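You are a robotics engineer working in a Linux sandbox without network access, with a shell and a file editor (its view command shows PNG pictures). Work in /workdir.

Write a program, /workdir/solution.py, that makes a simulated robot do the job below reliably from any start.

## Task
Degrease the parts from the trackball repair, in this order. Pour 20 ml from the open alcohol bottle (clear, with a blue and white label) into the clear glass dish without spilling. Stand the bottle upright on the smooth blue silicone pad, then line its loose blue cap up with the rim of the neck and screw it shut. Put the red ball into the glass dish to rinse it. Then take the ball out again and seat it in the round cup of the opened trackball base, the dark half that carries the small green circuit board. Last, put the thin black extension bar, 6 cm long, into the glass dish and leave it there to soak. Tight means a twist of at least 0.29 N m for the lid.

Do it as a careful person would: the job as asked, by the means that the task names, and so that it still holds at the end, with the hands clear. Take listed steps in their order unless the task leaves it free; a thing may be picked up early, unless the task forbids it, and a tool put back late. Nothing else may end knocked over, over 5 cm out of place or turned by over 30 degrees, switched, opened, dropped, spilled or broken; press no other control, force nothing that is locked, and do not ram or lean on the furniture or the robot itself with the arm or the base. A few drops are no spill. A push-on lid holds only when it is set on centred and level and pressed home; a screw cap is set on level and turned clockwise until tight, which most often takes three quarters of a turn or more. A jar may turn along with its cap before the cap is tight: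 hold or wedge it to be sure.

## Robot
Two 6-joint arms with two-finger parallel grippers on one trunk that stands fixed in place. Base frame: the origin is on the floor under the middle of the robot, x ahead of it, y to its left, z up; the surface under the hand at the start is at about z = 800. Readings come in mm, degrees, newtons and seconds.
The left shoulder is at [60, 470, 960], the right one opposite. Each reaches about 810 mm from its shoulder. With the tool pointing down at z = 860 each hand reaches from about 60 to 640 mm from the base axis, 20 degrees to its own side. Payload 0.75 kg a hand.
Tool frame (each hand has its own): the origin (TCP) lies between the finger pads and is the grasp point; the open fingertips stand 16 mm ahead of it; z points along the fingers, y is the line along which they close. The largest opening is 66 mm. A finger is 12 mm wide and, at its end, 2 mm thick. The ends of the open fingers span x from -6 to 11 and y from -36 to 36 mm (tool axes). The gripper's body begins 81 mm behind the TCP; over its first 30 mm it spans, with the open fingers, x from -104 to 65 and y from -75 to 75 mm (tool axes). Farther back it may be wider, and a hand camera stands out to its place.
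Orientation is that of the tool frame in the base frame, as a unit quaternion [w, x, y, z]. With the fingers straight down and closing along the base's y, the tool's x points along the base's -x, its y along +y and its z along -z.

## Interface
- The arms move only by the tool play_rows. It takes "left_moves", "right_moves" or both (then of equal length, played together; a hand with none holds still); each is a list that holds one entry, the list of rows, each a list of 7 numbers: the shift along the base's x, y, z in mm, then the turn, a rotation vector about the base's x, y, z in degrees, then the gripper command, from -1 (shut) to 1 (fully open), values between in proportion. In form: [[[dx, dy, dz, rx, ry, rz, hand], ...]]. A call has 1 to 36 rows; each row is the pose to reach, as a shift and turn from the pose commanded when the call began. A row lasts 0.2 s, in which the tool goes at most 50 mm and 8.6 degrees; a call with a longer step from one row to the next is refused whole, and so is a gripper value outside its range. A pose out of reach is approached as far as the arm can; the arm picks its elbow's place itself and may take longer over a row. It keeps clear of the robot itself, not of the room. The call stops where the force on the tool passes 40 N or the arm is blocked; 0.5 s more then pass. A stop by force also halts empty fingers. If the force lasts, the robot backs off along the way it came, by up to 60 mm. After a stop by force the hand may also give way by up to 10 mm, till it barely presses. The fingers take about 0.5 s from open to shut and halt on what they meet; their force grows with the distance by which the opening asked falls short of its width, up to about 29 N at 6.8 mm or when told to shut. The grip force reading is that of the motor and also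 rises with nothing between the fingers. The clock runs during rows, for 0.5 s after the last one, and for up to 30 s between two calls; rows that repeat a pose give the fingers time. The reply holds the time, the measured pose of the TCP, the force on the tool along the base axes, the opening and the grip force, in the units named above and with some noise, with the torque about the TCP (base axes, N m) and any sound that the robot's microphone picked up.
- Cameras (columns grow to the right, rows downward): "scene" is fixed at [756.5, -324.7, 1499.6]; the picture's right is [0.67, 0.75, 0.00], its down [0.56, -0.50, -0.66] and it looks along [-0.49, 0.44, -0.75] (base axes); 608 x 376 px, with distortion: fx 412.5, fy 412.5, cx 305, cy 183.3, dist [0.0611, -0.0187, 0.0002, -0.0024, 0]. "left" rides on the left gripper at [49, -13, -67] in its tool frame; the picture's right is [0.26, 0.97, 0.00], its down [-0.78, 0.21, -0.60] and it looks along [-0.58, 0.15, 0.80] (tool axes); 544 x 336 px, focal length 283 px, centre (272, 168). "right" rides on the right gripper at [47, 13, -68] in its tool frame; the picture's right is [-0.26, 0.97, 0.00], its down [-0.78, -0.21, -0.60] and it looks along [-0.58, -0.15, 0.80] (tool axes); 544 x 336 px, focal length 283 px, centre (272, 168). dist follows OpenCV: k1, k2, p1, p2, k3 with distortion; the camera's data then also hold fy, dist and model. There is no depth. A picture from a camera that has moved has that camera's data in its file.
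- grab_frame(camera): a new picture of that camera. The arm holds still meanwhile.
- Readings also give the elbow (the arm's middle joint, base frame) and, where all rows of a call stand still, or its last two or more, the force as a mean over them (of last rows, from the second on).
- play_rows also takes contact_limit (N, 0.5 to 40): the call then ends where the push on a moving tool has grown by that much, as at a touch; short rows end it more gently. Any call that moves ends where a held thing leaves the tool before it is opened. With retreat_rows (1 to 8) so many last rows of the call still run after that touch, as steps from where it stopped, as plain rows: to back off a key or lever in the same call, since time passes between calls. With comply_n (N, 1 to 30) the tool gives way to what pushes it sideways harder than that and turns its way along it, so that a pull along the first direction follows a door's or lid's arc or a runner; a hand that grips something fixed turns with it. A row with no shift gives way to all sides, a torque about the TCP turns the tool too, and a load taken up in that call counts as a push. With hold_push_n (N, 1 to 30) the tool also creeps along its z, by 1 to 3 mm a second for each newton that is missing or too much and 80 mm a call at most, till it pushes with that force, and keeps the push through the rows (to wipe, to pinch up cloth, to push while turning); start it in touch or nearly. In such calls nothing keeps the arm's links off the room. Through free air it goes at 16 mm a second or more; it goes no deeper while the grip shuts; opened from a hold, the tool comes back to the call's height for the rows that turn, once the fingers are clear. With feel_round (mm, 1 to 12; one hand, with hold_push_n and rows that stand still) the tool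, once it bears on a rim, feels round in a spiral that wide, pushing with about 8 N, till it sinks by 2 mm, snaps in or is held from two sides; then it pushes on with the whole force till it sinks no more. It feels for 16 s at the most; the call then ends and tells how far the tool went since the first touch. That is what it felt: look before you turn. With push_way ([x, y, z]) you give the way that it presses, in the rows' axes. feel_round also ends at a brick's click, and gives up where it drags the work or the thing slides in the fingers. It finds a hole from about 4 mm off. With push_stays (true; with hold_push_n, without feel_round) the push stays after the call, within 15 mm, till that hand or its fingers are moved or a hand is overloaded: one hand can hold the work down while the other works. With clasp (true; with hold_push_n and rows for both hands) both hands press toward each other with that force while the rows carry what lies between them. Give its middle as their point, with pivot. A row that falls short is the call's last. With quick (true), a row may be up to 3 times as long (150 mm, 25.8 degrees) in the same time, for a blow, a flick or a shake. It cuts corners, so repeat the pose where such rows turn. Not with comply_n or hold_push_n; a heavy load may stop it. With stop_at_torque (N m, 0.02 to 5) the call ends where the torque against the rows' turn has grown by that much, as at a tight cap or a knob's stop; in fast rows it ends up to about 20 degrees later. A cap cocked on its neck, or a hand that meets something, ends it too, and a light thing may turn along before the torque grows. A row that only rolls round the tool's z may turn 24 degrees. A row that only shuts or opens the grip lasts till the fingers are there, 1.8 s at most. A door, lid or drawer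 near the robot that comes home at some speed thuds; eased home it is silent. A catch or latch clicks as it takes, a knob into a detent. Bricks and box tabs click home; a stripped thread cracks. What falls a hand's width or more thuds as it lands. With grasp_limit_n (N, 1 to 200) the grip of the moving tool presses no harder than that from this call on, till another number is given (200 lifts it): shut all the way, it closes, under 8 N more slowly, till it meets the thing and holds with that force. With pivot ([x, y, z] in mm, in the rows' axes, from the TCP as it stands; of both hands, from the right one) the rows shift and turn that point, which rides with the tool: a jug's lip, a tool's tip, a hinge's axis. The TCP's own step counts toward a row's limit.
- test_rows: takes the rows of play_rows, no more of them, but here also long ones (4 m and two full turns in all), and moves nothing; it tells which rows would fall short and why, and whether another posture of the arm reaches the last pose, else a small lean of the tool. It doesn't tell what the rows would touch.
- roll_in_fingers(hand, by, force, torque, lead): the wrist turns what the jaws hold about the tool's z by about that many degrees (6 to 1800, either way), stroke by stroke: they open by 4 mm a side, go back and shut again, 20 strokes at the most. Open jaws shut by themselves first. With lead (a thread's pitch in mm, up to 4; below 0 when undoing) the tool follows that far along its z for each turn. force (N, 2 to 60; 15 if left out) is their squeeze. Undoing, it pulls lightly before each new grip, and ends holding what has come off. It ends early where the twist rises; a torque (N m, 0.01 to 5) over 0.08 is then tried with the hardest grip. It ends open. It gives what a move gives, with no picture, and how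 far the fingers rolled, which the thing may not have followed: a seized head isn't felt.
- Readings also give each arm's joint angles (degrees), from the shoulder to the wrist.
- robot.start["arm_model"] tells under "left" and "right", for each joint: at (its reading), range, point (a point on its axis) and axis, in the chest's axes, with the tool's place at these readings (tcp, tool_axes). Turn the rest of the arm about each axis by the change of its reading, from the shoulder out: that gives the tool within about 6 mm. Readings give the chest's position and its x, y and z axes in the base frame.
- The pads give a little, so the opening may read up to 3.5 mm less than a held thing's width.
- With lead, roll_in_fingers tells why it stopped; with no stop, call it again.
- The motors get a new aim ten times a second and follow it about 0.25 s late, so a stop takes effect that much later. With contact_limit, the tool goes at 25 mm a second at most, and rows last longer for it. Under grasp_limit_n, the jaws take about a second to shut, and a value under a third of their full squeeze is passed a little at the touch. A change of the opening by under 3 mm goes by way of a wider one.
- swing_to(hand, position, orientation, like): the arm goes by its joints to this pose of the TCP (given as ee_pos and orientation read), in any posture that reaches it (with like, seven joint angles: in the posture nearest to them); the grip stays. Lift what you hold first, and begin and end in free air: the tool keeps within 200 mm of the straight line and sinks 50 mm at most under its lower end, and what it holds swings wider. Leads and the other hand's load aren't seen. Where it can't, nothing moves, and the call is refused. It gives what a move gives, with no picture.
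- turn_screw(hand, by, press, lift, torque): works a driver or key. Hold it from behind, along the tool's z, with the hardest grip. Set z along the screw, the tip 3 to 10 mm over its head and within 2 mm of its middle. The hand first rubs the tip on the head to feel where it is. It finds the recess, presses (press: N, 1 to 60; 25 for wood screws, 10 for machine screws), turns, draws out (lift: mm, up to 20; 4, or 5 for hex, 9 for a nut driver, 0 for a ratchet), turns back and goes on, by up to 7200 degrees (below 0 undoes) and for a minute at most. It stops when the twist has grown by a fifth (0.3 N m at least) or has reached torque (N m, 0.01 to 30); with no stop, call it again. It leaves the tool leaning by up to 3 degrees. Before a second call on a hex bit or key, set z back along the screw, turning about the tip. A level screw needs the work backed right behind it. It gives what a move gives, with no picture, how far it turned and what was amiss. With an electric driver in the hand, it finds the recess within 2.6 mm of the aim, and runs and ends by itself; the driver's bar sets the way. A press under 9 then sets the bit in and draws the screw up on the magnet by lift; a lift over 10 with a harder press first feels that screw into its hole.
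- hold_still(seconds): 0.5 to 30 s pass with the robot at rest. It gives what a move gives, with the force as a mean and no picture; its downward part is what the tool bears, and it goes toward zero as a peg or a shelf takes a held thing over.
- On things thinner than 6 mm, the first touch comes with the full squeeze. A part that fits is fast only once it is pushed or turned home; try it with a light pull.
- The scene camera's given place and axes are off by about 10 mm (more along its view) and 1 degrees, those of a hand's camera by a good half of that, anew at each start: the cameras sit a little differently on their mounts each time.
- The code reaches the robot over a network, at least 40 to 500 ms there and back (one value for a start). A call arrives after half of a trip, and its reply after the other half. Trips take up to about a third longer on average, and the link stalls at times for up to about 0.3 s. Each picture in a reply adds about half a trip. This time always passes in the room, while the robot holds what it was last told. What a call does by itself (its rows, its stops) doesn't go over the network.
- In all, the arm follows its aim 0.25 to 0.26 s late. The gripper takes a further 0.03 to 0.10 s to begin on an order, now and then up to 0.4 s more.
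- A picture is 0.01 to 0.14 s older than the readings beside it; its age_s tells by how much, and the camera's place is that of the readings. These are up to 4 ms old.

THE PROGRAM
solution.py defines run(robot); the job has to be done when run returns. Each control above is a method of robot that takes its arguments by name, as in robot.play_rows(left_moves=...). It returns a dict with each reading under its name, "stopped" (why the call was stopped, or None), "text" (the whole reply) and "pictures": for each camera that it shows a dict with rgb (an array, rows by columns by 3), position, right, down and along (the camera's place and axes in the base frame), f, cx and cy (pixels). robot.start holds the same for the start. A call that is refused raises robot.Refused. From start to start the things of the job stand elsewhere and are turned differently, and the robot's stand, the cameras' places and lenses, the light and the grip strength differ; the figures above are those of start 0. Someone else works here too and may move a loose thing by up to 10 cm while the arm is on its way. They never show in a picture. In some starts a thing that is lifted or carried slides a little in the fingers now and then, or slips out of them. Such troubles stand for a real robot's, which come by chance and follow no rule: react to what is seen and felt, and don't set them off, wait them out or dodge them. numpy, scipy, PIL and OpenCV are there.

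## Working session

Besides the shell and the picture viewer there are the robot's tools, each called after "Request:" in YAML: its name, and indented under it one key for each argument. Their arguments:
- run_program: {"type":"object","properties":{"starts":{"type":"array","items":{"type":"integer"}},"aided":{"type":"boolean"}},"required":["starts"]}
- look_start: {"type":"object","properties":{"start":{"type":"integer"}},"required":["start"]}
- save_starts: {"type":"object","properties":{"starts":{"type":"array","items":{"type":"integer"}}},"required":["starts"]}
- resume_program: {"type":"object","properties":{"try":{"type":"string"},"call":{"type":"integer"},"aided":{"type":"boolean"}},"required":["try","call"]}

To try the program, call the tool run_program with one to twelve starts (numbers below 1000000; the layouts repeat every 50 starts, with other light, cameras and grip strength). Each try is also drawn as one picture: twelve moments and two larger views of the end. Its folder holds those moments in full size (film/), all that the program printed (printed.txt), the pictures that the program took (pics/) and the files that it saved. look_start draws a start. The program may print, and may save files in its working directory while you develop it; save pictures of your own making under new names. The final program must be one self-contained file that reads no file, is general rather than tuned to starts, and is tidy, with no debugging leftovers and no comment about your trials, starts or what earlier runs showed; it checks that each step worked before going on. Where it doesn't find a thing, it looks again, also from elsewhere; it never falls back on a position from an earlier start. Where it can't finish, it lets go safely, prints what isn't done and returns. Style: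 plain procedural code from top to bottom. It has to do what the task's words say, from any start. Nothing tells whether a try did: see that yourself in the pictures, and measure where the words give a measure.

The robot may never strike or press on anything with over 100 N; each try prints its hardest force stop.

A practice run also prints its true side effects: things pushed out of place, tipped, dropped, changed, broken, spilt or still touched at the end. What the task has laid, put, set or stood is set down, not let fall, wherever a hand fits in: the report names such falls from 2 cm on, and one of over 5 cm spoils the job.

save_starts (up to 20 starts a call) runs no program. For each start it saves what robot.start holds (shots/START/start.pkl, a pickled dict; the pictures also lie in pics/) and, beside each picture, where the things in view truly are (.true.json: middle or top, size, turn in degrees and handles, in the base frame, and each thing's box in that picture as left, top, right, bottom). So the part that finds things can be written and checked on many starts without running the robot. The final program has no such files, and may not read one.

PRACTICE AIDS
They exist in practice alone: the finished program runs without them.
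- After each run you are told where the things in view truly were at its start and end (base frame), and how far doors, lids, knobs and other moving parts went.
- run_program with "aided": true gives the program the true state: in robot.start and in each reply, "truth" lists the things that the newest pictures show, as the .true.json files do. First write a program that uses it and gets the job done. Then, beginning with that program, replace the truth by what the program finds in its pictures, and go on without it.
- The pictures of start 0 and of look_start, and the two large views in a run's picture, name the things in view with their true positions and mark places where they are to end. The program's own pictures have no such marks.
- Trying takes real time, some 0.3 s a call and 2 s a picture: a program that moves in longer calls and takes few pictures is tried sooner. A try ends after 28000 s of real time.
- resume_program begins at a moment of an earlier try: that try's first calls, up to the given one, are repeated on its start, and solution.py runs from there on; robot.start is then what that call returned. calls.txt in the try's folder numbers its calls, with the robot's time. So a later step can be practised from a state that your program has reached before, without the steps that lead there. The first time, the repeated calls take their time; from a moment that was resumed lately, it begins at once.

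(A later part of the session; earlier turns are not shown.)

```bash
cd /workdir && wc -l src/*.py && cat src/p1_motion.py
```

```text
  299 src/p1_motion.py
  206 src/p2_camera.py
  181 src/p3_things.py
  259 src/p4_hands.py
  208 src/p5_pour.py
  144 src/p6_cap.py
  152 src/p7_parts.py
 1449 total
"""Degrease the trackball parts: pour, cap the bottle, rinse and seat the ball, soak the bar.

Lengths are in mm and angles in degrees. A pose is a pair (position, axes), the axes being the
columns of a rotation matrix in the base frame.
"""
import cv2
import numpy as np
from scipy.ndimage import gaussian_filter1d
from scipy.optimize import least_squares
from scipy.spatial import ConvexHull
from scipy.spatial.transform import Rotation

# ---------------------------------------------------------------- the arms

SIDES = ("left", "right")
OTHER = {"left": "right", "right": "left"}
SHOULDER = {"left": np.array([60.0, 470, 960]), "right": np.array([60.0, -470, 960])}
JOINT_SIGN = {"left": np.array([-1.0, 1, 1, -1, 1, -1]), "right": np.ones(6)}
JOINT_RANGE = np.array([[-170, -95, 25, -160, 18, -168], [170, 67, 168, 160, 120, 168]])
UPPER_ARM, FOREARM, HAND = np.array([59.55, 0, 300]), 300.0, 199.7
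# How far a joint's aim must lead to move it down (first row) or up (second row) its range.
FRICTION_LAG = np.array([[-0.2, -2.1, -0.7, -0.4, -0.5, -0.3], [0.2, 0.2, 0.5, 0.4, 0.3, 0.3]])
LAG_RANGE = np.array([0.3, 1.6, 0.8, 0.6, 0.6, 0.4])
OPENING = 66.0
TRAVEL_HEIGHT = 975.0
UP = np.array([0.0, 0, 1])

state = {}


class Trouble(Exception):
    """A step did not work."""


def turn(vector):
    return Rotation.from_rotvec(np.asarray(vector, float), degrees=True).as_matrix()


def turn_between(a, b):
    return Rotation.from_matrix(b @ a.T).as_rotvec(degrees=True)


def about_y(angle):
    c, s = np.cos(np.radians(angle)), np.sin(np.radians(angle))
    return np.array([[c, 0, s], [0, 1, 0], [-s, 0, c]])


def about_z(angle):
    c, s = np.cos(np.radians(angle)), np.sin(np.radians(angle))
    return np.array([[c, -s, 0], [s, c, 0], [0, 0, 1]])


def length(v):
    return np.linalg.norm(v, axis=-1)


def unit(v):
    return v / np.linalg.norm(v, axis=-1, keepdims=True)


def at_height(point, z):
    return np.array([point[0], point[1], z], float)


def heading_of(direction):
    return np.degrees(np.arctan2(direction[1], direction[0]))


def bearing(side, point):
    return heading_of(point - SHOULDER[side])


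def facing(yaw, lean=0.0, roll=0.0):
    """Tool axes: fingers leaning from straight down toward the heading yaw, camera beneath."""
    return about_z(yaw) @ about_y(180 - lean) @ about_z(roll)


def linkage(side, q):
    """The tool's pose at joint angles q, and its shift and turn for one degree of each joint."""
    waist = about_z(q[0])
    forearm = waist @ about_y(q[1] + q[2]) @ about_z(q[3])
    axes = forearm @ about_y(q[4]) @ about_z(q[5])
    elbow = SHOULDER[side] + waist @ about_y(q[1]) @ UPPER_ARM
    wrist = elbow + FOREARM * forearm[:, 2]
    place = wrist + HAND * axes[:, 2]
    hinges = np.array([UP, waist[:, 1], waist[:, 1], forearm[:, 2], forearm[:, 1], axes[:, 2]])
    levers = place - np.array([SHOULDER[side], SHOULDER[side], elbow, wrist, wrist, wrist])
    return place, axes, np.hstack([np.radians(np.cross(hinges, levers)), hinges]).T


def joints_for(side, place, axes):
    """Joint angles for a pose, always with the wrist bent the same way; None if out of reach."""
    wrist = place - HAND * axes[:, 2] - SHOULDER[side]
    span, upper = length(wrist), length(UPPER_ARM)
    if not 130 < span < upper + FOREARM - 7:
        return None
    slope = np.arctan2(length(wrist[:2]), wrist[2])
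    shoulder = slope - np.arccos((upper**2 + span**2 - FOREARM**2) / (2 * upper * span))
    shoulder -= np.arctan2(UPPER_ARM[0], UPPER_ARM[2])
    forearm = slope + np.arccos((FOREARM**2 + span**2 - upper**2) / (2 * FOREARM * span))
    waist = np.arctan2(wrist[1], wrist[0])
    w = (about_z(np.degrees(waist)) @ about_y(np.degrees(forearm))).T @ axes
    return np.degrees([waist, shoulder, forearm - shoulder, np.arctan2(w[1, 2], w[0, 2]),
                       np.arccos(np.clip(w[2, 2], -1, 1)), np.arctan2(w[2, 1], -w[2, 0])])


def joints_near(side, place, axes, q):
    """Joint angles for a pose that lies close to the posture q."""
    weight = np.array([1, 1, 1, 3.5, 3.5, 3.5])
    for _ in range(5):
        p, r, slopes = linkage(side, q)
        slopes = slopes * weight[:, None]
        miss = np.r_[place - p, turn_between(r, axes)] * weight
        q = q + np.linalg.solve(slopes.T @ slopes + 0.01 * np.eye(6), slopes.T @ miss)
    return q


def joint_room(side, place, axes):
    """Degrees to spare at the tightest joint; below zero, the pose is out of reach."""
    q = joints_for(side, place - state["fit"][side][6:9], axes)
    return -90.0 if q is None else (np.minimum(q - JOINT_RANGE[0], JOINT_RANGE[1] - q) * [1, 2, 1, 2, 2, 3]).min()


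def read_pose(side):
    w, x, y, z = state["reading"][side + "_orientation"]
    return np.array(state["reading"][side + "_ee_pos"], float), Rotation.from_quat([x, y, z, w]).as_matrix()


def read_joints(side):
    q = np.delete(np.array(state["reading"][side + "_joint angles"], float), 2) * JOINT_SIGN[side]
    return joints_near(side, *read_pose(side), q)


def tool_pose(side):
    """Where the tool really is: the readings corrected by the arm's calibration."""
    fit = state["fit"][side]
    place, axes, _ = linkage(side, read_joints(side) + fit[:6])
    return place + fit[6:9], axes


def gap(side):
    return state["reading"][side + "_finger_gap"]


def order(name, **arguments):
    reply = getattr(state["robot"], name)(**arguments)
    if "time_s" in reply:
        state["reading"] = reply
    return reply


def fell_short(reply):
    return any("out of reach" in key for key in reply)


def play(side, aims, **options):
    """Send the motors through a list of aims (poses as they are read). False if cut short."""
    for first in range(0, len(aims), 36):
        place, axes = state["aim"][side]
        grip = 2 * state["opening"][side] / OPENING - 1
        rows = [[*map(float, p - place), *map(float, turn_between(axes, r)), float(grip)]
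                for p, r in aims[first:first + 36]]
        reply = order("play_rows", **{side + "_moves": [rows]}, **options)
        if reply["stopped"] or fell_short(reply):
            state["aim"].update({hand: read_pose(hand) for hand in (SIDES if reply["stopped"] else [side])})
            return False
        state["aim"][side] = aims[first:first + 36][-1]
    return True


def learn_friction(side, start, way, run_up):
    """Update the friction lags from joints that were moved one way, freely, until they stopped."""
    q = read_joints(side)
    lag = joints_near(side, *state["aim"][side], q) - q
    for joint in np.flatnonzero(run_up > 0.3):
        row = int(way[joint] > 0)
        change = lag[joint] - state["lag"][side][row, joint]
        if way[joint] * change > 0 or way[joint] * (q - start)[joint] > 0.2 or run_up[joint] > 3:
            state["lag"][side][row, joint] += 0.6 * change
    state["lag"][side] = np.clip(state["lag"][side], FRICTION_LAG - LAG_RANGE, FRICTION_LAG + LAG_RANGE)


def follow(side, path, speed=35.0, spin=7.0, rest=1, free=True, **options):
    """Move through postures (joint angles as read), leading each joint by its friction lag."""
    q = start = read_joints(side)
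    last = state["aim"][side]
    low, high = state["lag"][side]
    lag = np.clip(joints_near(side, *last, q) - q, low, high)
    way, run_up, aims = np.zeros(6), np.zeros(6), []
    for posture in path:
        step = posture - q
        run_up = np.where(np.sign(step) == way, run_up, 0) + abs(step)
        way, q = np.sign(step), posture
        lag += (np.where(step > 0, high, low) - lag) * np.minimum(abs(step) / 0.15, 1)
        aim = linkage(side, q + lag)[:2]
        shift, twist = aim[0] - last[0], turn_between(last[1], aim[1])
        parts = int(max(length(shift) / min(48, speed + 20), length(twist) / min(8.4, spin + 3))) + 1
        aims += [(last[0] + shift * k / parts, turn(twist * k / parts) @ last[1]) for k in range(1, parts + 1)]
        last = aim
    done = play(side, aims + [last] * rest, **options)
    if done and free:
        learn_friction(side, start, way, run_up)
    return done


def postures_along(side, q, poses, speed=35.0, spin=7.0):
    """Postures (as read) that lead the real tool from posture q along straight lines through poses."""
    fit = state["fit"][side]
    q = q + fit[:6]
    place, axes, _ = linkage(side, q)
    path = []
    for goal, goal_axes in poses:
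        shift, twist = goal - fit[6:9] - place, turn_between(axes, goal_axes)
        parts = int(max(length(shift) / speed, length(twist) / spin)) + 1
        for k in range(1, parts + 1):
            q = joints_near(side, place + shift * k / parts, turn(twist * k / parts) @ axes, q)
            path.append(q - fit[:6])
        place, axes = place + shift, goal_axes
    return path


def glide(side, poses, speed=35.0, spin=7.0, **options):
    """Move the real tool along straight lines through poses; speed and spin are per row."""
    return follow(side, postures_along(side, read_joints(side), poses, speed, spin), speed, spin, **options)


def move(side, poses, speed=20.0, spin=5.0, **options):
    if not glide(side, poses, speed, spin, **options):
        raise Trouble("the %s arm was stopped" % side)


def settle(side, place, axes, within=2.5, tries=2):
    """Nudge the tool until it really is at a pose close by."""
    for _ in range(tries):
        p, r = tool_pose(side)
        if length(place - p) < within and length(turn_between(r, axes)) < 0.5 * within:
            break
        move(side, [(place, axes)], speed=15)


def aloft(side, place, axes, height):
    """The place at a height over a pose, drawn in toward the shoulder as far as need be."""
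    place = at_height(place, max(place[2], height))
    inward = unit(at_height(SHOULDER[side] - place, 0))
    for pull in range(0, 300, 5):
        q = joints_for(side, place + pull * inward - state["fit"][side][6:9], axes)
        if q is not None and q[2] > JOINT_RANGE[0, 2] + 10:
            return place + pull * inward
    raise Trouble("a place is out of the %s arm's reach" % side)


def route(side, place, axes, height=TRAVEL_HEIGHT, speed=35.0):
    """Postures that go up to a height, across by the joints, and down to a pose."""
    fit = state["fit"][side]
    here, here_axes = tool_pose(side)
    above, over = aloft(side, here, here_axes, height), aloft(side, place, axes, height)
    path = postures_along(side, read_joints(side), [(above, here_axes)], speed)
    path += path[-1:] * 3  # the arm trails its aim, and would cut the corner
    start, end = path[-1] + fit[:6], joints_for(side, over - fit[6:9], axes)
    parts = int(max(length(over - above), 5 * abs(end - start).max()) / speed) + 1
    for share in np.linspace(0, 1, parts + 1)[1:]:
        q = start + share * (end - start)
        p, r, _ = linkage(side, q)
        level = above[2] + share * (over[2] - above[2]) - fit[8]
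        path.append(joints_near(side, at_height(p, np.clip(p[2], level - 5, level + 15)), r, q) - fit[:6])
    return path + postures_along(side, path[-1], [(place, axes)], min(speed, 25))


def travel(side, place, axes, height=TRAVEL_HEIGHT, speed=35.0):
    if not follow(side, route(side, place, axes, height, speed), speed):
        raise Trouble("the %s arm was stopped on its way" % side)


def restate_aim(side):
    """Name the arm's aim outright, since rows only tell how it changes."""
    place, axes = state["aim"][side]
    order("swing_to", hand=side, position=place.tolist(), like=list(state["reading"][side + "_joint angles"]),
          orientation=np.roll(Rotation.from_matrix(axes).as_quat(), 1).tolist())


def park(side):
    place = np.array([250, 0.8 * SHOULDER[side][1], 1060])
    if length(tool_pose(side)[0] - place) > 25:
        travel(side, place, facing(-0.05 * SHOULDER[side][1]))
        restate_aim(side)


def set_opening(side, opening, rows=2, **options):
    state["opening"][side] = float(np.clip(opening, 0, OPENING))
    play(side, [state["aim"][side]] * rows, **options)


def begin(robot):
    state.clear()
    state.update(robot=robot, reading=robot.start, opening={side: OPENING for side in SIDES},
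                 fit={camera: np.zeros(15) for camera in SIDES + ("scene",)}, mount={},
                 lag={side: FRICTION_LAG.copy() for side in SIDES}, things={}, held={})
    state["aim"] = {side: read_pose(side) for side in SIDES}
```

```bash
cd /workdir && cat src/p2_camera.py
```

```text
# ---------------------------------------------------------------- the cameras

TABLE = 800.0
MAT = TABLE + 3
BENCH = (np.array([190.0, -420]), np.array([760.0, 420]))
# A calibration holds 6 joint offsets, a shift of the arm's foot, and the camera's shift and turn.
FIT_SPREAD = np.array([0.8, 0.4, 0.5, 2.5, 2, 2] + [2.5] * 3 + [6.0] * 3 + [0.4] * 3)
SCENE_SPREAD = np.array([1.0] * 9 + [12.0] * 3 + [1.0] * 3)


def box(xs, ys, zs):
    return np.array([[x, y, z] for x in xs for y in ys for z in zs], float)


def camera_pose(view, fit):
    place, axes = view["given"]
    if view["camera"] == "scene":
        return place + fit[9:12], turn(fit[12:]) @ axes
    mount, mount_axes = state["mount"][view["camera"]]
    place, axes, _ = linkage(view["camera"], view["joints"][view["camera"]] + fit[:6])
    return place + fit[6:9] + axes @ (mount + fit[9:12]), axes @ turn(fit[12:]) @ mount_axes


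def project(view, points):
    """The pixels at which points appear; those behind the camera land far outside the picture."""
    local = (points - view["place"]) @ view["axes"]
    depth = np.maximum(local[..., 2], 1e-3)
    x, y = local[..., 0] / depth, local[..., 1] / depth
    if view["distortion"] is not None:
        k1, k2, p1, p2, k3 = view["distortion"]
        r2 = np.minimum(x * x + y * y, 1.5)
        gain = 1 + r2 * (k1 + r2 * (k2 + r2 * k3))
        x, y = x * gain + 2 * p1 * x * y + p2 * (r2 + 2 * x * x), y * gain + 2 * p2 * x * y + p1 * (r2 + 2 * y * y)
    return np.clip(np.stack([x, y], -1) * view["focal"] + view["centre"], -2e4, 2e4)


def sample(image, pixels):
    flat = pixels.reshape(len(pixels), -1, 2).astype(np.float32)
    return cv2.remap(image, flat, None, cv2.INTER_LINEAR).reshape(pixels.shape[:-1] + image.shape[2:])


def hand_parts(opening):
    """Convex point clouds in tool axes that cover the two fingers, the body with the camera, and its rear block."""
    tip, root = box((-7, 7), (0, 4), [17]), box((-33, 33), (0, 38), [-62])
    finger = np.linspace(tip, root, 12).reshape(-1, 3) + [0, opening / 2, 0]
    return [finger, finger * [1, -1, 1], box((-35, 65), (-60, 60), (-62, -210)), box((-112, 0), (-25, 25), (-85, -140))]


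def robot_parts(view, sides):
    """Point clouds whose hulls cover the fingers, hands and arms that a view may show."""
    parts = []
    for side in sides:
        fit = state["fit"][side]
        q = view["joints"][side] + fit[:6]
        place, axes, _ = linkage(side, q)
        shapes = hand_parts(view["gaps"][side])
        if side == view["camera"]:
            shapes = shapes[:2]
        else:
            elbow = SHOULDER[side] + about_z(q[0]) @ about_y(q[1]) @ UPPER_ARM
            for end in (SHOULDER[side], place - HAND * axes[:, 2]):
                parts.append((np.linspace(elbow, end, 6)[:, None] + box(*[(-32, 32)] * 3)).reshape(-1, 3))
        parts += [place + fit[6:9] + shape @ axes.T for shape in shapes]
    return parts


def mask_view(view, parts, margin=5):
    """Note which pixels of a view some convex parts leave free."""
    free = np.ones(view["rgb"].shape[:2], np.float32)
    for part in parts:
        ahead = part[(part - view["place"]) @ view["axes"][:, 2] > 5]
        if len(ahead) > 2:
            cv2.fillConvexPoly(free, cv2.convexHull(project(view, ahead).astype(np.int32)), 0)
    view["free"] = cv2.erode(free, np.ones((margin, margin)), borderValue=0)
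    return view


def place_view(view, margin=5):
    """Give a view its calibrated pose, and mask the robot in it."""
    view["place"], view["axes"] = camera_pose(view, state["fit"][view["camera"]])
    return mask_view(view, robot_parts(view, SIDES), margin)


def make_view(camera, picture):
    place = np.array(picture["position"], float)
    axes = Rotation.from_matrix(np.array([picture["right"], picture["down"], picture["along"]], float).T).as_matrix()
    joints = {side: read_joints(side) for side in SIDES}
    if camera in SIDES:
        tool, tool_axes = read_pose(camera)
        mount, mount_axes = state["mount"].setdefault(camera, (tool_axes.T @ (place - tool), tool_axes.T @ axes))
        tool_axes = axes @ mount_axes.T
        joints[camera] = joints_near(camera, place - tool_axes @ mount, tool_axes, joints[camera])
    return place_view({
        "camera": camera, "rgb": np.array(picture["rgb"], np.float32), "given": (place, axes), "joints": joints,
        "gaps": {side: gap(side) for side in SIDES}, "distortion": picture.get("dist"),
        "focal": np.array([picture["f"], picture.get("fy", picture["f"])]),
        "centre": np.array([picture["cx"], picture["cy"]]) - 0.5})


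def look(camera):
    return make_view(camera, order("grab_frame", camera=camera)["pictures"][camera])


def plane(area, z, step):
    """A grid of points over a level area (low corner, high corner); rows run along x."""
    x, y = np.meshgrid(np.arange(area[0][0], area[1][0], step), np.arange(area[0][1], area[1][1], step), indexing="ij")
    return np.stack([x, y, np.full(x.shape, z)], -1)


def blur(image, sigma):
    return cv2.GaussianBlur(image.astype(np.float32), (0, 0), sigma)


def bench_grain(view, points, step):
    """The grain of the bench as seen from above, and masks of the bare table and of the green mat."""
    pixels = project(view, points)
    rgb = sample(blur(view["rgb"], 0.5 * step), pixels)
    soft = blur(rgb, 1.5)
    shown = (sample(view["free"], pixels) > 0.99) & (unit(view["place"] - points)[..., 2] > 0.4)
    grey = np.ptp(soft, axis=2) < 0.25 * (soft.max(2) + 15)
    green = (soft.argmax(2) == 1) & ~grey
    masks = [cv2.erode(np.float32(shown & kind), np.ones((5, 5))) for kind in (grey, green)]
    flat, shade = sum(masks), np.log(rgb.mean(2) + 10)

    def smooth(image, sigma):
        return blur(image * flat, sigma) / (blur(flat, sigma) + 1e-4)

    grain = smooth(shade, 1.1) - smooth(shade, 7)
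    return np.tanh(flat * grain / np.sqrt(smooth(grain**2, 8) + 5e-4) / 2), masks


def peak(scores):
    """The highest score, and its row and column to a fraction of a cell; None if it is no clear peak."""
    i, j = np.unravel_index(scores.argmax(), scores.shape)
    c = scores[i - 1:i + 2, j - 1:j + 2]
    if c.shape != (3, 3):
        return None
    mixed = (c[2, 2] + c[0, 0] - c[2, 0] - c[0, 2]) / 4
    curve = np.array([[c[2, 1] + c[0, 1] - 2 * c[1, 1], mixed], [mixed, c[1, 2] + c[1, 0] - 2 * c[1, 1]]])
    if np.linalg.eigvalsh(curve)[1] > -0.012:
        return None
    return c[1, 1], np.array([i, j]) - np.linalg.solve(curve, [(c[2, 1] - c[0, 1]) / 2, (c[1, 2] - c[1, 0]) / 2])


def match_grain(views, step, reach, half=13):
    """Spots of the bench that two views share: rows of (view, view, height, ray in one, ray in the other).

    The mat's grid repeats every 10 mm, so it counts only in a search narrower than that.
    """
    points = plane((BENCH[0] - reach * step, BENCH[1]), TABLE + 1, step)
    wide = half + reach
    lattice = np.zeros(points.shape[:2], bool)
    lattice[wide:-wide:half + 3, wide:-wide:half + 3] = True
    grains, heights = [], []
    for view in views:
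        grain, masks = bench_grain(view, points, step)
        table, mat = (lattice & (cv2.blur(mask, (2 * half + 1, 2 * half + 1)) > 0.93) for mask in masks)
        grains.append(grain)
        heights.append(np.float32(table * TABLE + mat * MAT * (reach * step <= 5)))
    matches = []
    for a in range(len(views)):
        for b in range(a):
            shared = np.argwhere((heights[a] > 0) & (heights[a] == heights[b]))
            for i, j in shared[::len(shared) // 60 + 1]:
                best = peak(cv2.matchTemplate(grains[b][i - wide:i + wide + 1, j - wide:j + wide + 1],
                                              grains[a][i - half:i + half + 1, j - half:j + half + 1],
                                              cv2.TM_CCOEFF_NORMED))
                if best and best[0] > 0.65:
                    twin = points[i, j] + np.r_[(best[1] - reach) * step, 0]
                    matches.append(np.r_[a, b, heights[a][i, j], (points[i, j] - views[a]["place"]) @ views[a]["axes"],
                                         (twin - views[b]["place"]) @ views[b]["axes"]])
    return np.array(matches).reshape(-1, 9)


def calibrate(views):
    """Fit the arms' and cameras' errors so that all views agree on the table's grain.

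    Returns, for each hand, how many of its views are borne out by others.
    """
    cameras = SIDES + ("scene",)
    spread = np.array([FIT_SPREAD, FIT_SPREAD, SCENE_SPREAD])

    def misses(scaled):
        fits = dict(zip(cameras, scaled.reshape(3, -1) * spread))
        places, axes = map(np.array, zip(*(camera_pose(view, fits[view["camera"]]) for view in views)))
        spots = []
        for k in (0, 1):
            rays = np.einsum("nij,nj->ni", axes[pairs[:, k]], matches[:, 3 + 3 * k:6 + 3 * k])
            origins = places[pairs[:, k]]
            spots.append(origins[:, :2] + rays[:, :2] * (matches[:, 2:3] - origins[:, 2:]) / rays[:, 2:])
        return spots[0] - spots[1]

    scaled = (np.array([state["fit"][camera] for camera in cameras]) / spread).ravel()
    for step, reach, margin, tolerances in ((2.0, 36, 41, (30, 10, 4, 2)), (1.5, 10, 15, (4, 2, 1)), (1.0, 5, 9, (1, 0.7))):
        matches = match_grain([place_view(view, margin if view["camera"] in SIDES else 9) for view in views], step, reach)
        pairs = matches[:, :2].astype(int)
        for tolerance in tolerances:
            weight = 0.5 / np.hypot(tolerance, length(misses(scaled)))[:, None]
            scaled = least_squares(lambda x: np.r_[(misses(x) * weight).ravel(), x], scaled, max_nfev=5).x
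        state["fit"] = dict(zip(cameras, scaled.reshape(3, -1) * spread))
    agreed = np.bincount(pairs[length(misses(scaled)) < 1.5].ravel(), minlength=len(views))
    for view in views:
        place_view(view)
    return {side: sum(n > 20 for n, view in zip(agreed, views) if view["camera"] == side) for side in SIDES}
```

```bash
cd /workdir && cat src/p3_things.py
```

```text
# ---------------------------------------------------------------- the things

# A colour is the least of some mixes of log red, green and blue, and counts between two bounds.
BLUE, RED = ([[0, -1, 1], [-1, 1, 0]], 0.04, 1), ([[1, -1.5, 0.5]], 0.12, 0.5)
NOT_GREEN, LIGHT, DARK = ([[1, -1, 0]], -0.36, -0.12), ([[0.3] * 3], 0, 9), ([[-0.3] * 3], -9, 0)
BLACK = ([[0.5, -1, 0]], -2.75, -1.7)
BOTTLE_HEIGHT, BOTTLE_RADIUS, NECK_RADIUS = 108.0, 22.2, 11.1
BAND = (56.3, 65.7)
DISH_HEIGHT, DISH_RADIUS = 21.3, 41.5
CAP_HEIGHT, CAP_RADIUS = 16.0, 14.0
BALL_RADIUS, BAR_RADIUS = 17.0, 3.7
CUP_FLOOR = 4.0


def circle(radius, z, angles=np.arange(0, 360, 10.0)):
    angles = np.radians(angles)
    return np.stack([radius * np.cos(angles), radius * np.sin(angles), np.full(len(angles), z)], -1)


def spaced(corners, count, spans=None):
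    """Evenly spaced points along a chain of corners."""
    run = np.r_[0, np.cumsum(length(np.diff(corners, axis=0)) if spans is None else spans)]
    stops = (np.arange(count) + 0.5) / count * run[-1]
    return np.stack([np.interp(stops, run, part) for part in np.transpose(corners)], -1)


def outline(points, eye, count=48):
    """The outline of a convex solid as seen from eye, running anticlockwise."""
    ahead = unit(points.mean(0) - eye)
    right = unit(np.cross(ahead, [0.01, 0.02, 1]))
    seen = (points - eye) @ np.array([right, np.cross(right, ahead), ahead]).T
    hull = cv2.convexHull((1000 * seen[:, :2] / seen[:, 2:]).astype(np.float32), returnPoints=False)[:, 0]
    loop = points[np.r_[hull, hull[0]]]
    return spaced(loop, count, length(np.cross(np.diff(loop, axis=0), ahead)))


def flanks(curve, inset, outset):
    """Points inside and outside a level curve that runs anticlockwise."""
    inward = np.cross(UP, unit(np.gradient(curve, axis=0)))
    return curve + inset * inward, curve - outset * inward


# Each thing's origin is under its middle; that of the trackball base is under its cup.
BALL = np.vstack([circle(BALL_RADIUS * np.sin(a), BALL_RADIUS * (1 - np.cos(a))) for a in np.linspace(0, np.pi, 19)])
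CAP = np.vstack([circle(CAP_RADIUS, 0), circle(CAP_RADIUS, CAP_HEIGHT)])
COLLAR = np.vstack([circle(14, 91), circle(14, 92.6)])
PAD = box((-60, 60), (-75, 75), (0, 3))
BAR = np.vstack([circle(r, k * z) for r, z in ((BAR_RADIUS, 24), (2.8, 30)) for k in (-1, 1)]) @ about_y(90) + BAR_RADIUS * UP
BASE = spaced(np.c_[[38, 30, 21, 18, 10.5, -8.5, -18.5, -23.5, -24, -22, -17.5, -5, -1.5, 0, -2, -2, 0, 5, 10, 23, 33, 46, 60],
                    [44, 49, 51.5, 50, 36, 21.5, 11, 0.5, -6.5, -13, -20.5, -30.5, -35.5, -44, -55, -68, -74, -79, -82,
                     -83, -80, -70, -54], np.full(23, 5)], 60)
SOLIDS = {"bottle": np.vstack([circle(BOTTLE_RADIUS if z < 80 else CAP_RADIUS, z) for z in range(0, 116, 19)]),
          "dish": circle(DISH_RADIUS, DISH_HEIGHT), "pad": PAD, "cap": CAP, "ball": BALL, "base": BASE + 5 * UP, "bar": BAR}
MIDDLE = {"bottle": 58.0, "dish": 10.0, "pad": 3.0, "cap": CAP_HEIGHT / 2, "ball": BALL_RADIUS, "base": 5.0,
          "bar": BAR_RADIUS, "neck": 100.0}
FOOT = {"bottle": TABLE + 1.5, "dish": TABLE, "pad": TABLE, "cap": TABLE, "ball": TABLE + 5, "base": MAT, "bar": MAT}
# Pairs of points with more of a colour at the first than at the second, and the turns to try.
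PATTERNS = {
    "bottle": ([(BLUE, circle(22, 61), circle(22, 46)), (BLUE, circle(22, 61), circle(22, 73)),
                (BLUE, circle(13, 92), circle(19, 92))], [0]),
    "dish": ([(LIGHT, circle(DISH_RADIUS, DISH_HEIGHT), circle(r, DISH_HEIGHT)) for r in (36.5, 46.5)], [0]),
    "pad": ([(BLUE, *flanks(outline(PAD, 1000 * UP), 6, 6))], range(0, 180, 6)),
    "cap": ([(BLUE, circle(9, 14), circle(24, 10))], [0]),
    "ball": ([(RED, circle(11, 20), circle(28, 20))], [0]),
    "base": ([(NOT_GREEN, *flanks(BASE, 4, 4)), (LIGHT, circle(42, 11, np.arange(-10, 70, 5)), circle(14, 14)[:32:2])],
             range(0, 360, 6)),
    "bar": ([(BLACK, *flanks(outline(BAR, 1000 * UP, 36), 3, 5)),
             (BLACK, box((-26, -21, 21, 26), [0], [4]), box((-36, -40, 40, 36), [0], [4]))], range(0, 180, 4))}


def tube_sides(eye, radius, heights):
    flank = np.degrees(np.arccos(min(radius / length(eye[:2]), 0.9)))
    return [(foot + heights[:, None] * UP, None) for foot in circle(radius, 0, heading_of(eye) + np.array([-flank, flank]))]


def edges_of(name, eye):
    """The curves that a thing shows to an eye, each with the colour on its left (None: any edge)."""
    if name == "bottle":
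        arc = heading_of(eye) + np.linspace(-62, 62, 14)
        return [(outline(COLLAR, eye, 30), BLUE), (circle(NECK_RADIUS, BOTTLE_HEIGHT)[::2], None),
                (circle(BOTTLE_RADIUS, BAND[0], arc), BLUE), (circle(BOTTLE_RADIUS, BAND[1], arc[::-1]), BLUE),
                *tube_sides(eye, BOTTLE_RADIUS, np.linspace(17, 65, 22)),
                *tube_sides(eye, NECK_RADIUS, np.linspace(96, 107, 8))]
    if name == "neck":
        return [(outline(COLLAR, eye, 60), BLUE), (circle(NECK_RADIUS - 0.4, BOTTLE_HEIGHT), None)]
    if name == "dish":
        return [(circle(DISH_RADIUS + 1.6, DISH_HEIGHT), LIGHT), (circle(DISH_RADIUS - 1.6, DISH_HEIGHT), DARK)]
    if name == "base":
        inner, outer = flanks(BASE, 0.5, 0.5)
        return [(BASE[((outer - inner) * unit(eye - BASE)).sum(1) > -0.35], NOT_GREEN)]
    return [(outline(SOLIDS[name], eye, 64), {"pad": BLUE, "cap": BLUE, "ball": RED, "bar": BLACK}[name])]


def tint(rgb, colour):
    mixes, low, high = colour
    return np.float32(np.clip((np.log(rgb + 10) @ np.transpose(mixes)).min(-1), low, high))


def contrasts(view, pairs, yaws, area, foot, step):
    """For each turn and each place in an area, how well pairs of points match and what share of them shows."""
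    colour, *ends = pairs
    rim = 110 // step
    grain = 0.4 * step * view["focal"][0] / (view["place"][2] - TABLE + 60)
    image = tint(blur(view["rgb"], grain), colour)
    layers, totals = [], []
    for points in ends:
        pixels = project(view, plane((area[0] - rim * step, area[1] + rim * step), foot + points[:, 2].mean(), step))
        layers.append(np.where(sample(view["free"], pixels) > 0.99, sample(image, pixels), np.nan))
    for yaw in yaws:
        inner, outer = (np.array([layer[i:i - 2 * rim, j:j - 2 * rim]
                                  for i, j, _ in np.int32(points @ about_z(-yaw) / step + rim + 0.5)])
                        for layer, points in zip(layers, ends))
        steps = np.tanh((inner - outer) / 0.1)
        totals.append([np.nansum(steps, 0), np.isfinite(steps).sum(0)])
    return np.float32(totals).swapaxes(0, 1) / len(ends[0])


def search(views, name, area, step=2):
    """The three poses in an area at which the views best match a thing's pattern, with their scores."""
    pattern, yaws = PATTERNS[name]
    matched, shown = sum(contrasts(view, pairs, yaws, area, FOOT[name], step)
                         for view in views for pairs in pattern) / len(pattern)
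    scores = matched / np.maximum(shown, np.sqrt(len(views)))
    best = []
    for _ in range(3):
        k, i, j = np.unravel_index(scores.argmax(), scores.shape)
        best.append((scores[k, i, j], (at_height(area[0] + [i * step, j * step], FOOT[name]), about_z(yaws[k]))))
        scores[:, max(i - 12, 0):i + 13, max(j - 12, 0):j + 13] = -1
    return best


def find_edge(view, points, colour, reach):
    """Search across a curve for a step with more of a colour on its left (None: any step).

    Returns the pixel normals, where the step lies along them, how clear it is (0 to 1), and what shows.
    """
    pixels = project(view, points)
    normals = unit(np.gradient(pixels, axis=0) + 1e-9)[:, ::-1] * [-1, 1]
    reach = np.clip(reach * view["focal"][0] / length(points.mean(0) - view["place"]), 1.5, 40)
    steps = np.arange(-reach - 3, reach + 3.1, 0.5)
    lines = pixels[:, None] + steps[:, None] * normals[:, None]
    rgb = sample(view["rgb"], lines)
    change = 3.5 * length(gaussian_filter1d(rgb, 1.8, axis=1, order=1))
    if colour is not None:
        change *= np.clip(-70 * gaussian_filter1d(tint(rgb, colour), 3, axis=1, order=1), 0, 1)
    free = sample(view["free"], lines) > 0.99
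    best = np.argmax(np.where(free & (abs(steps) <= reach), change * (1 - 0.5 * (steps / reach)**2), -1)[:, 1:-1], 1) + 1
    rows = np.arange(len(points))
    before, top, after = (change[rows, best + k] for k in (-1, 0, 1))
    offsets = steps[best] + np.clip(0.25 * (after - before) / np.maximum(2 * top - before - after, 1e-6), -0.3, 0.3)
    clear = np.clip((top / (rgb.mean((1, 2)) + 30) - 0.04) / 0.08, 0, 1) * (top >= np.maximum(before, after))
    return normals, (pixels * normals).sum(1) + offsets, clear * free[rows, best], free[:, len(steps) // 2]


def fit_pose(views, name, pose, spread, frame=np.eye(3), reaches=(6, 3, 1.5, 1.5)):
    """Move a thing's pose, within a spread of shift and turn in a frame, until its edges lie on those seen.

    Returns the pose, the share of the visible edges that were found, and how many views' worth were visible.
    The glossy ball looks smaller against a bright ground, so the size of its outline is left free.
    """
    def moved(x):
        axes = turn(frame @ (x[3:6] * spread[3:])) @ pose[1]
        return pose[0] + frame @ (x[:3] * spread[:3]) + MIDDLE[name] * (pose[1] - axes)[:, 2], axes

    def misses(x):
        place, axes = moved(x)
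        return np.concatenate([(project(view, place + points @ axes.T) * normals).sum(1) - target
                               for view, points, normals, target, _, _ in found]) + 4 * x[6] * (name == "ball")

    x = np.zeros(7)
    for reach in reaches:
        place, axes = moved(x)
        found = [(view, points, *find_edge(view, place + points @ axes.T, colour, reach))
                 for view in views for points, colour in edges_of(name, (view["place"] - place) @ axes)]
        clear, shown = (np.concatenate([entry[k] for entry in found]) for k in (4, 5))
        for tolerance in (reach, reach / 2):
            weight = clear / np.hypot(tolerance, misses(x))
            x = least_squares(lambda y: np.r_[misses(y) * weight, y], x, max_nfev=4).x
    return moved(x), (clear * shown)[abs(misses(x)) < (1.5 if name == "bottle" else 2.5)].sum() / max(shown.sum(), 1), shown.mean() * len(views)
```

```bash
cd /workdir && cat src/p4_hands.py
```

```text
# ---------------------------------------------------------------- looking and grasping

# Poses (place, yaw, lean, roll) of the right hand, mirrored for the left, that turn every joint over the table.
SURVEY = [((260, -250, 1080), 30, -10, 0), ((280, -130, 985), 15, 25, 0), ((390, -60, 985), -60, 0, 0),
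          ((430, -60, 985), 50, 10, 0), ((450, -20, 985), 50, 35, -130), ((430, -170, 1000), 160, 0, 0),
          ((300, -130, 1040), 90, -10, 0), ((340, -220, 980), 95, 35, 0), ((470, -150, 980), 40, 45, 140)]
LEAST_SCORE = {"bottle": 0.15, "dish": 0.6, "pad": 0.6, "cap": 0.7, "ball": 0.6, "base": 0.8, "bar": 0.8}
LEAST_SUPPORT = 0.35
GRIP_WIDTH = {"bottle": 2 * BOTTLE_RADIUS, "cap": 2 * CAP_RADIUS, "ball": 2 * BALL_RADIUS, "bar": 2 * BAR_RADIUS}
GRIP_OPENING = {"bottle": OPENING, "cap": 46, "ball": 43, "bar": 24}
COMFORT = 24.0
CARRY_HEIGHT = TABLE + 62


def place_of(name):
    return state["things"][name][0]


def grip_point(name, pose=None):
    place, axes = pose or state["things"][name]
    return place + MIDDLE[name] * axes[:, 2]


def apart(a, b):
    return length((a - b)[:2])


def obstacles(but):
    """Points on the known things that stand up from the bench."""
    return np.vstack([place + SOLIDS[name] @ axes.T for name, (place, axes) in state["things"].items()
                      if name not in ("pad", "bar", *but)])


def best_plan(plans, opening=OPENING, but=()):
    """Of plans (side, poses, ...) the first that is comfortably reached and clear of obstacles, else the best."""
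    parts = hand_parts(opening)
    faces = [ConvexHull(part).equations for part in parts]
    points = obstacles(but)

    def room(side, place, axes):
        local = (points - place) @ axes
        clear = min((local @ face[:, :3].T + face[:, 3]).max(1).min() for face in faces)
        above = place[2] + (np.vstack(parts[2:]) @ axes[2]).min() - MAT
        return min(joint_room(side, place, axes), 2 * clear, 4 * above)

    best, most = None, 0
    for plan in plans:
        least = COMFORT
        for pose in plan[1]:
            least = min(least, room(plan[0], *pose))
            if least <= most:
                break
        if least > most:
            best, most = plan, least
        if most == COMFORT:
            break
    return best, most


def choose(plans, opening=OPENING, but=()):
    plan, _ = best_plan(plans, opening, but)
    if plan is None:
        raise Trouble("no hand can get there")
    return plan


def aiming(side, target, axes, distance):
    """The tool pose with these axes that puts a target in the middle of the hand's picture."""
    mount, mount_axes = state["mount"][side]
    return target - axes @ (mount + distance * mount_axes[:, 2]), axes


def vantages(name, place, sides):
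    """Plans that look down on a place from travelling height: at a slant for the bottle, else steeply."""
    target = at_height(place, TABLE + MIDDLE[name])
    for side in sides:
        steep = [(0, lean, k * 145 * np.sign(SHOULDER[side][1])) for lean in (30, 45, 60, 72) for k in (-1, 1)]
        slanted = [(swing, lean, 0) for lean in (5, 20) for swing in (0, 50, -50)]
        for swing, lean, roll in slanted if name == "bottle" else steep + slanted:
            axes = facing(bearing(side, target) + swing, lean, roll)
            near, far = (aiming(side, target, axes, distance)[0][2] for distance in (0, 1))
            yield side, [aiming(side, target, axes, (TRAVEL_HEIGHT - near) / (far - near))]


def spot(name, view, near):
    """Look for a thing round a place in one view, and note its pose if it is there."""
    candidates = search([view], name, (near[:2] - 140, near[:2] + 140))
    for score, pose in sorted(candidates, key=lambda found: apart(found[1][0], near) / 2000 - found[0]):
        if score > LEAST_SCORE[name]:
            pose, support, shown = fit_pose([view], name, pose, [8, 8, 1, 0, 0, 8])
            if support > LEAST_SUPPORT and shown > 0.75:
                state["things"][name] = pose
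                return True
    return False


def guesses(name):
    """Where to look for a thing: where it was last seen, where the scene camera suggests, then all over."""
    if name in state["things"]:
        yield place_of(name)
    for side in SIDES:
        park(side)
    yield from (pose[0] for _, pose in search([look("scene")], name, BENCH, 4 if name in ("pad", "base") else 2))
    yield from (np.array([x, y, TABLE]) for x in (330.0, 560) for y in (-280, -90, 90, 280))


def locate(name, side="right"):
    """Find a thing with a hand's camera, by choice that of the given side."""
    for guess in guesses(name):
        plans = list(vantages(name, guess, (side, OTHER[side])))
        for _ in range(2):
            plan, _ = best_plan(plans)
            if plan:
                hand, (pose,) = plan
                park(OTHER[hand])
                travel(hand, *pose)
                set_opening(hand, OPENING)
                if spot(name, look(hand), guess):
                    return place_of(name)
                plans = [other for other in plans if length(other[1][0][0] - pose[0]) > 90]
    raise Trouble("the %s is nowhere to be seen" % name)


def survey():
    """Calibrate the arms and cameras on the table's grain, and note roughly where the things are."""
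    views = [make_view(camera, picture) for camera, picture in state["robot"].start["pictures"].items()]
    for side in SIDES:
        restate_aim(side)
    for side, mirror in (("left", -1), ("right", 1)):
        park(OTHER[side])
        for place, yaw, lean, roll in SURVEY:
            travel(side, np.array(place, float) * [1, mirror, 1], facing(mirror * yaw, lean, mirror * roll))
            views.append(look(side))
    park("right")
    views.append(look("scene"))
    if min(calibrate(views).values()) < 7:
        raise Trouble("the cameras' pictures do not agree")
    overviews = [view for view in views if view["place"][2] > TABLE + 280]
    for name in PATTERNS:
        state["things"][name] = search(overviews, name, BENCH, 4 if name in ("pad", "base") else 2)[0][1]


def confirm(view, name):
    """Refine a thing's pose from close by, and return how far that moved its grip point."""
    before = grip_point(name)
    loads = [held_pose(side)[0] + SOLIDS[held["name"]] @ held_pose(side)[1].T for side, held in state["held"].items()]
    mask_view(view, robot_parts(view, SIDES) + loads)
    pose, support, shown = fit_pose([view], name, state["things"][name], [3, 3, 3 if name == "ball" else 0.5, 0, 0, 3])
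    if support < (0.22 if name == "bottle" else LEAST_SUPPORT) or shown < 0.3:
        raise Trouble("the %s is no longer where it was" % name)
    state["things"][name] = pose
    return grip_point(name) - before


def grips(side, name):
    return 0.75 * GRIP_WIDTH[name] - 1.5 < gap(side) < GRIP_WIDTH[name] + 2.5


def approach(place, axes):
    """The pose from which the fingers advance on a grasp."""
    return place - 50 * axes[:, 2] + 14 * UP, axes


def grasp(side, name, place, axes):
    """Close the fingers on a thing, having made sure on the way in that it is still there."""
    if OTHER[side] not in state["held"]:
        park(OTHER[side])
    set_opening(side, GRIP_OPENING[name])
    travel(side, *approach(place, axes))
    place = place + confirm(look(side), name)
    move(side, [(place - 24 * axes[:, 2] + 4 * UP if name == "bottle" else place - 12 * axes[:, 2] + 14 * UP, axes)], 10)
    place = place + confirm(look(side), name)
    move(side, [(place, axes)], 6, free=name != "bar")
    if name == "bar":
        set_opening(side, GRIP_WIDTH[name] + 5)
        move(side, [(place, axes)], free=False)
    else:
        settle(side, place, axes, 3)
    set_opening(side, 0)
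    if not grips(side, name):
        raise Trouble("the fingers missed the %s" % name)
    thing, thing_axes = state["things"][name]
    place, axes = tool_pose(side)
    centred = thing - axes[:, 1] * ((grip_point(name) - place) @ axes[:, 1])
    state["held"][side] = {"name": name, "from": (grip_point(name), axes)}
    note_hold(side, (centred, thing_axes))


def held_pose(side):
    place, axes = tool_pose(side)
    offset, relative = state["held"][side]["pose"]
    return place + axes @ offset, axes @ relative


def note_hold(side, pose):
    place, axes = tool_pose(side)
    state["held"][side]["pose"] = (pose[0] - place) @ axes, axes.T @ pose[1]


def check_hold(side):
    """Make sure that a thing is still in the fingers, and see how it sits there now."""
    name = state["held"][side]["name"]
    if not grips(side, name):
        raise Trouble("the %s slipped out of the fingers" % name)
    view, (place, thing_axes), axes = look(side), held_pose(side), tool_pose(side)[1]
    fits = []
    for slide in [np.zeros(3), *circle(10, 0)[::6] @ axes.T[[0, 2, 1]]]:
        fits.append(fit_pose([view], name, (place + slide, thing_axes), [5, 1.5, 5, 2, 8, 2], axes, (7, 4, 2, 1.5)))
        if fits[-1][1] > 0.4:
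            break
    pose, support, _ = max(fits, key=lambda fit: fit[1])
    if support < 0.25:
        raise Trouble("the %s does not sit in the fingers as it should" % name)
    note_hold(side, pose)


def holding_at(side, point, axes):
    """The tool pose with these axes that brings the held thing's grip point to a point."""
    held = state["held"][side]
    return point - axes @ grip_point(held["name"], held["pose"]), axes


def carry(side, point, axes):
    """Take the held thing to a point, low over the bench if nothing is in the way."""
    pose = holding_at(side, point, axes)
    fit = state["fit"][side]
    low = [(p + fit[6:9], r) for p, r, _ in (linkage(side, q + fit[:6]) for q in route(side, *pose, CARRY_HEIGHT, 20))]
    _, room = best_plan([(side, [(p, r) for p, r in low if p[2] > CARRY_HEIGHT - 10])], gap(side), [state["held"][side]["name"]])
    travel(side, *pose, CARRY_HEIGHT if room > 5 else TRAVEL_HEIGHT, 20)


def set_down(side, point, axes):
    """Lower the held thing from just above a point until it rests there."""
    check_hold(side)
    move(side, [holding_at(side, point + 10 * UP, axes)], 8)
    settle(side, *holding_at(side, point + 7 * UP, axes))
    move(side, [holding_at(side, point - UP, axes)], 4, free=False)


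def release(side):
    """Open the fingers on a thing that has been set down."""
    name = state["held"][side]["name"]
    pose = held_pose(side)
    state["things"][name] = grip_point(name, pose) - MIDDLE[name] * UP, about_z(heading_of(pose[1][:, 0]))
    del state["held"][side]
    set_opening(side, GRIP_OPENING[name] if name != "bar" else 2 * GRIP_WIDTH[name])


def lift(side, height):
    place, axes = tool_pose(side)
    move(side, [(place + height * UP, axes)], 8)


def draw_back(side):
    pose = approach(*tool_pose(side))
    lift(side, 16)
    move(side, [pose], 12)
```

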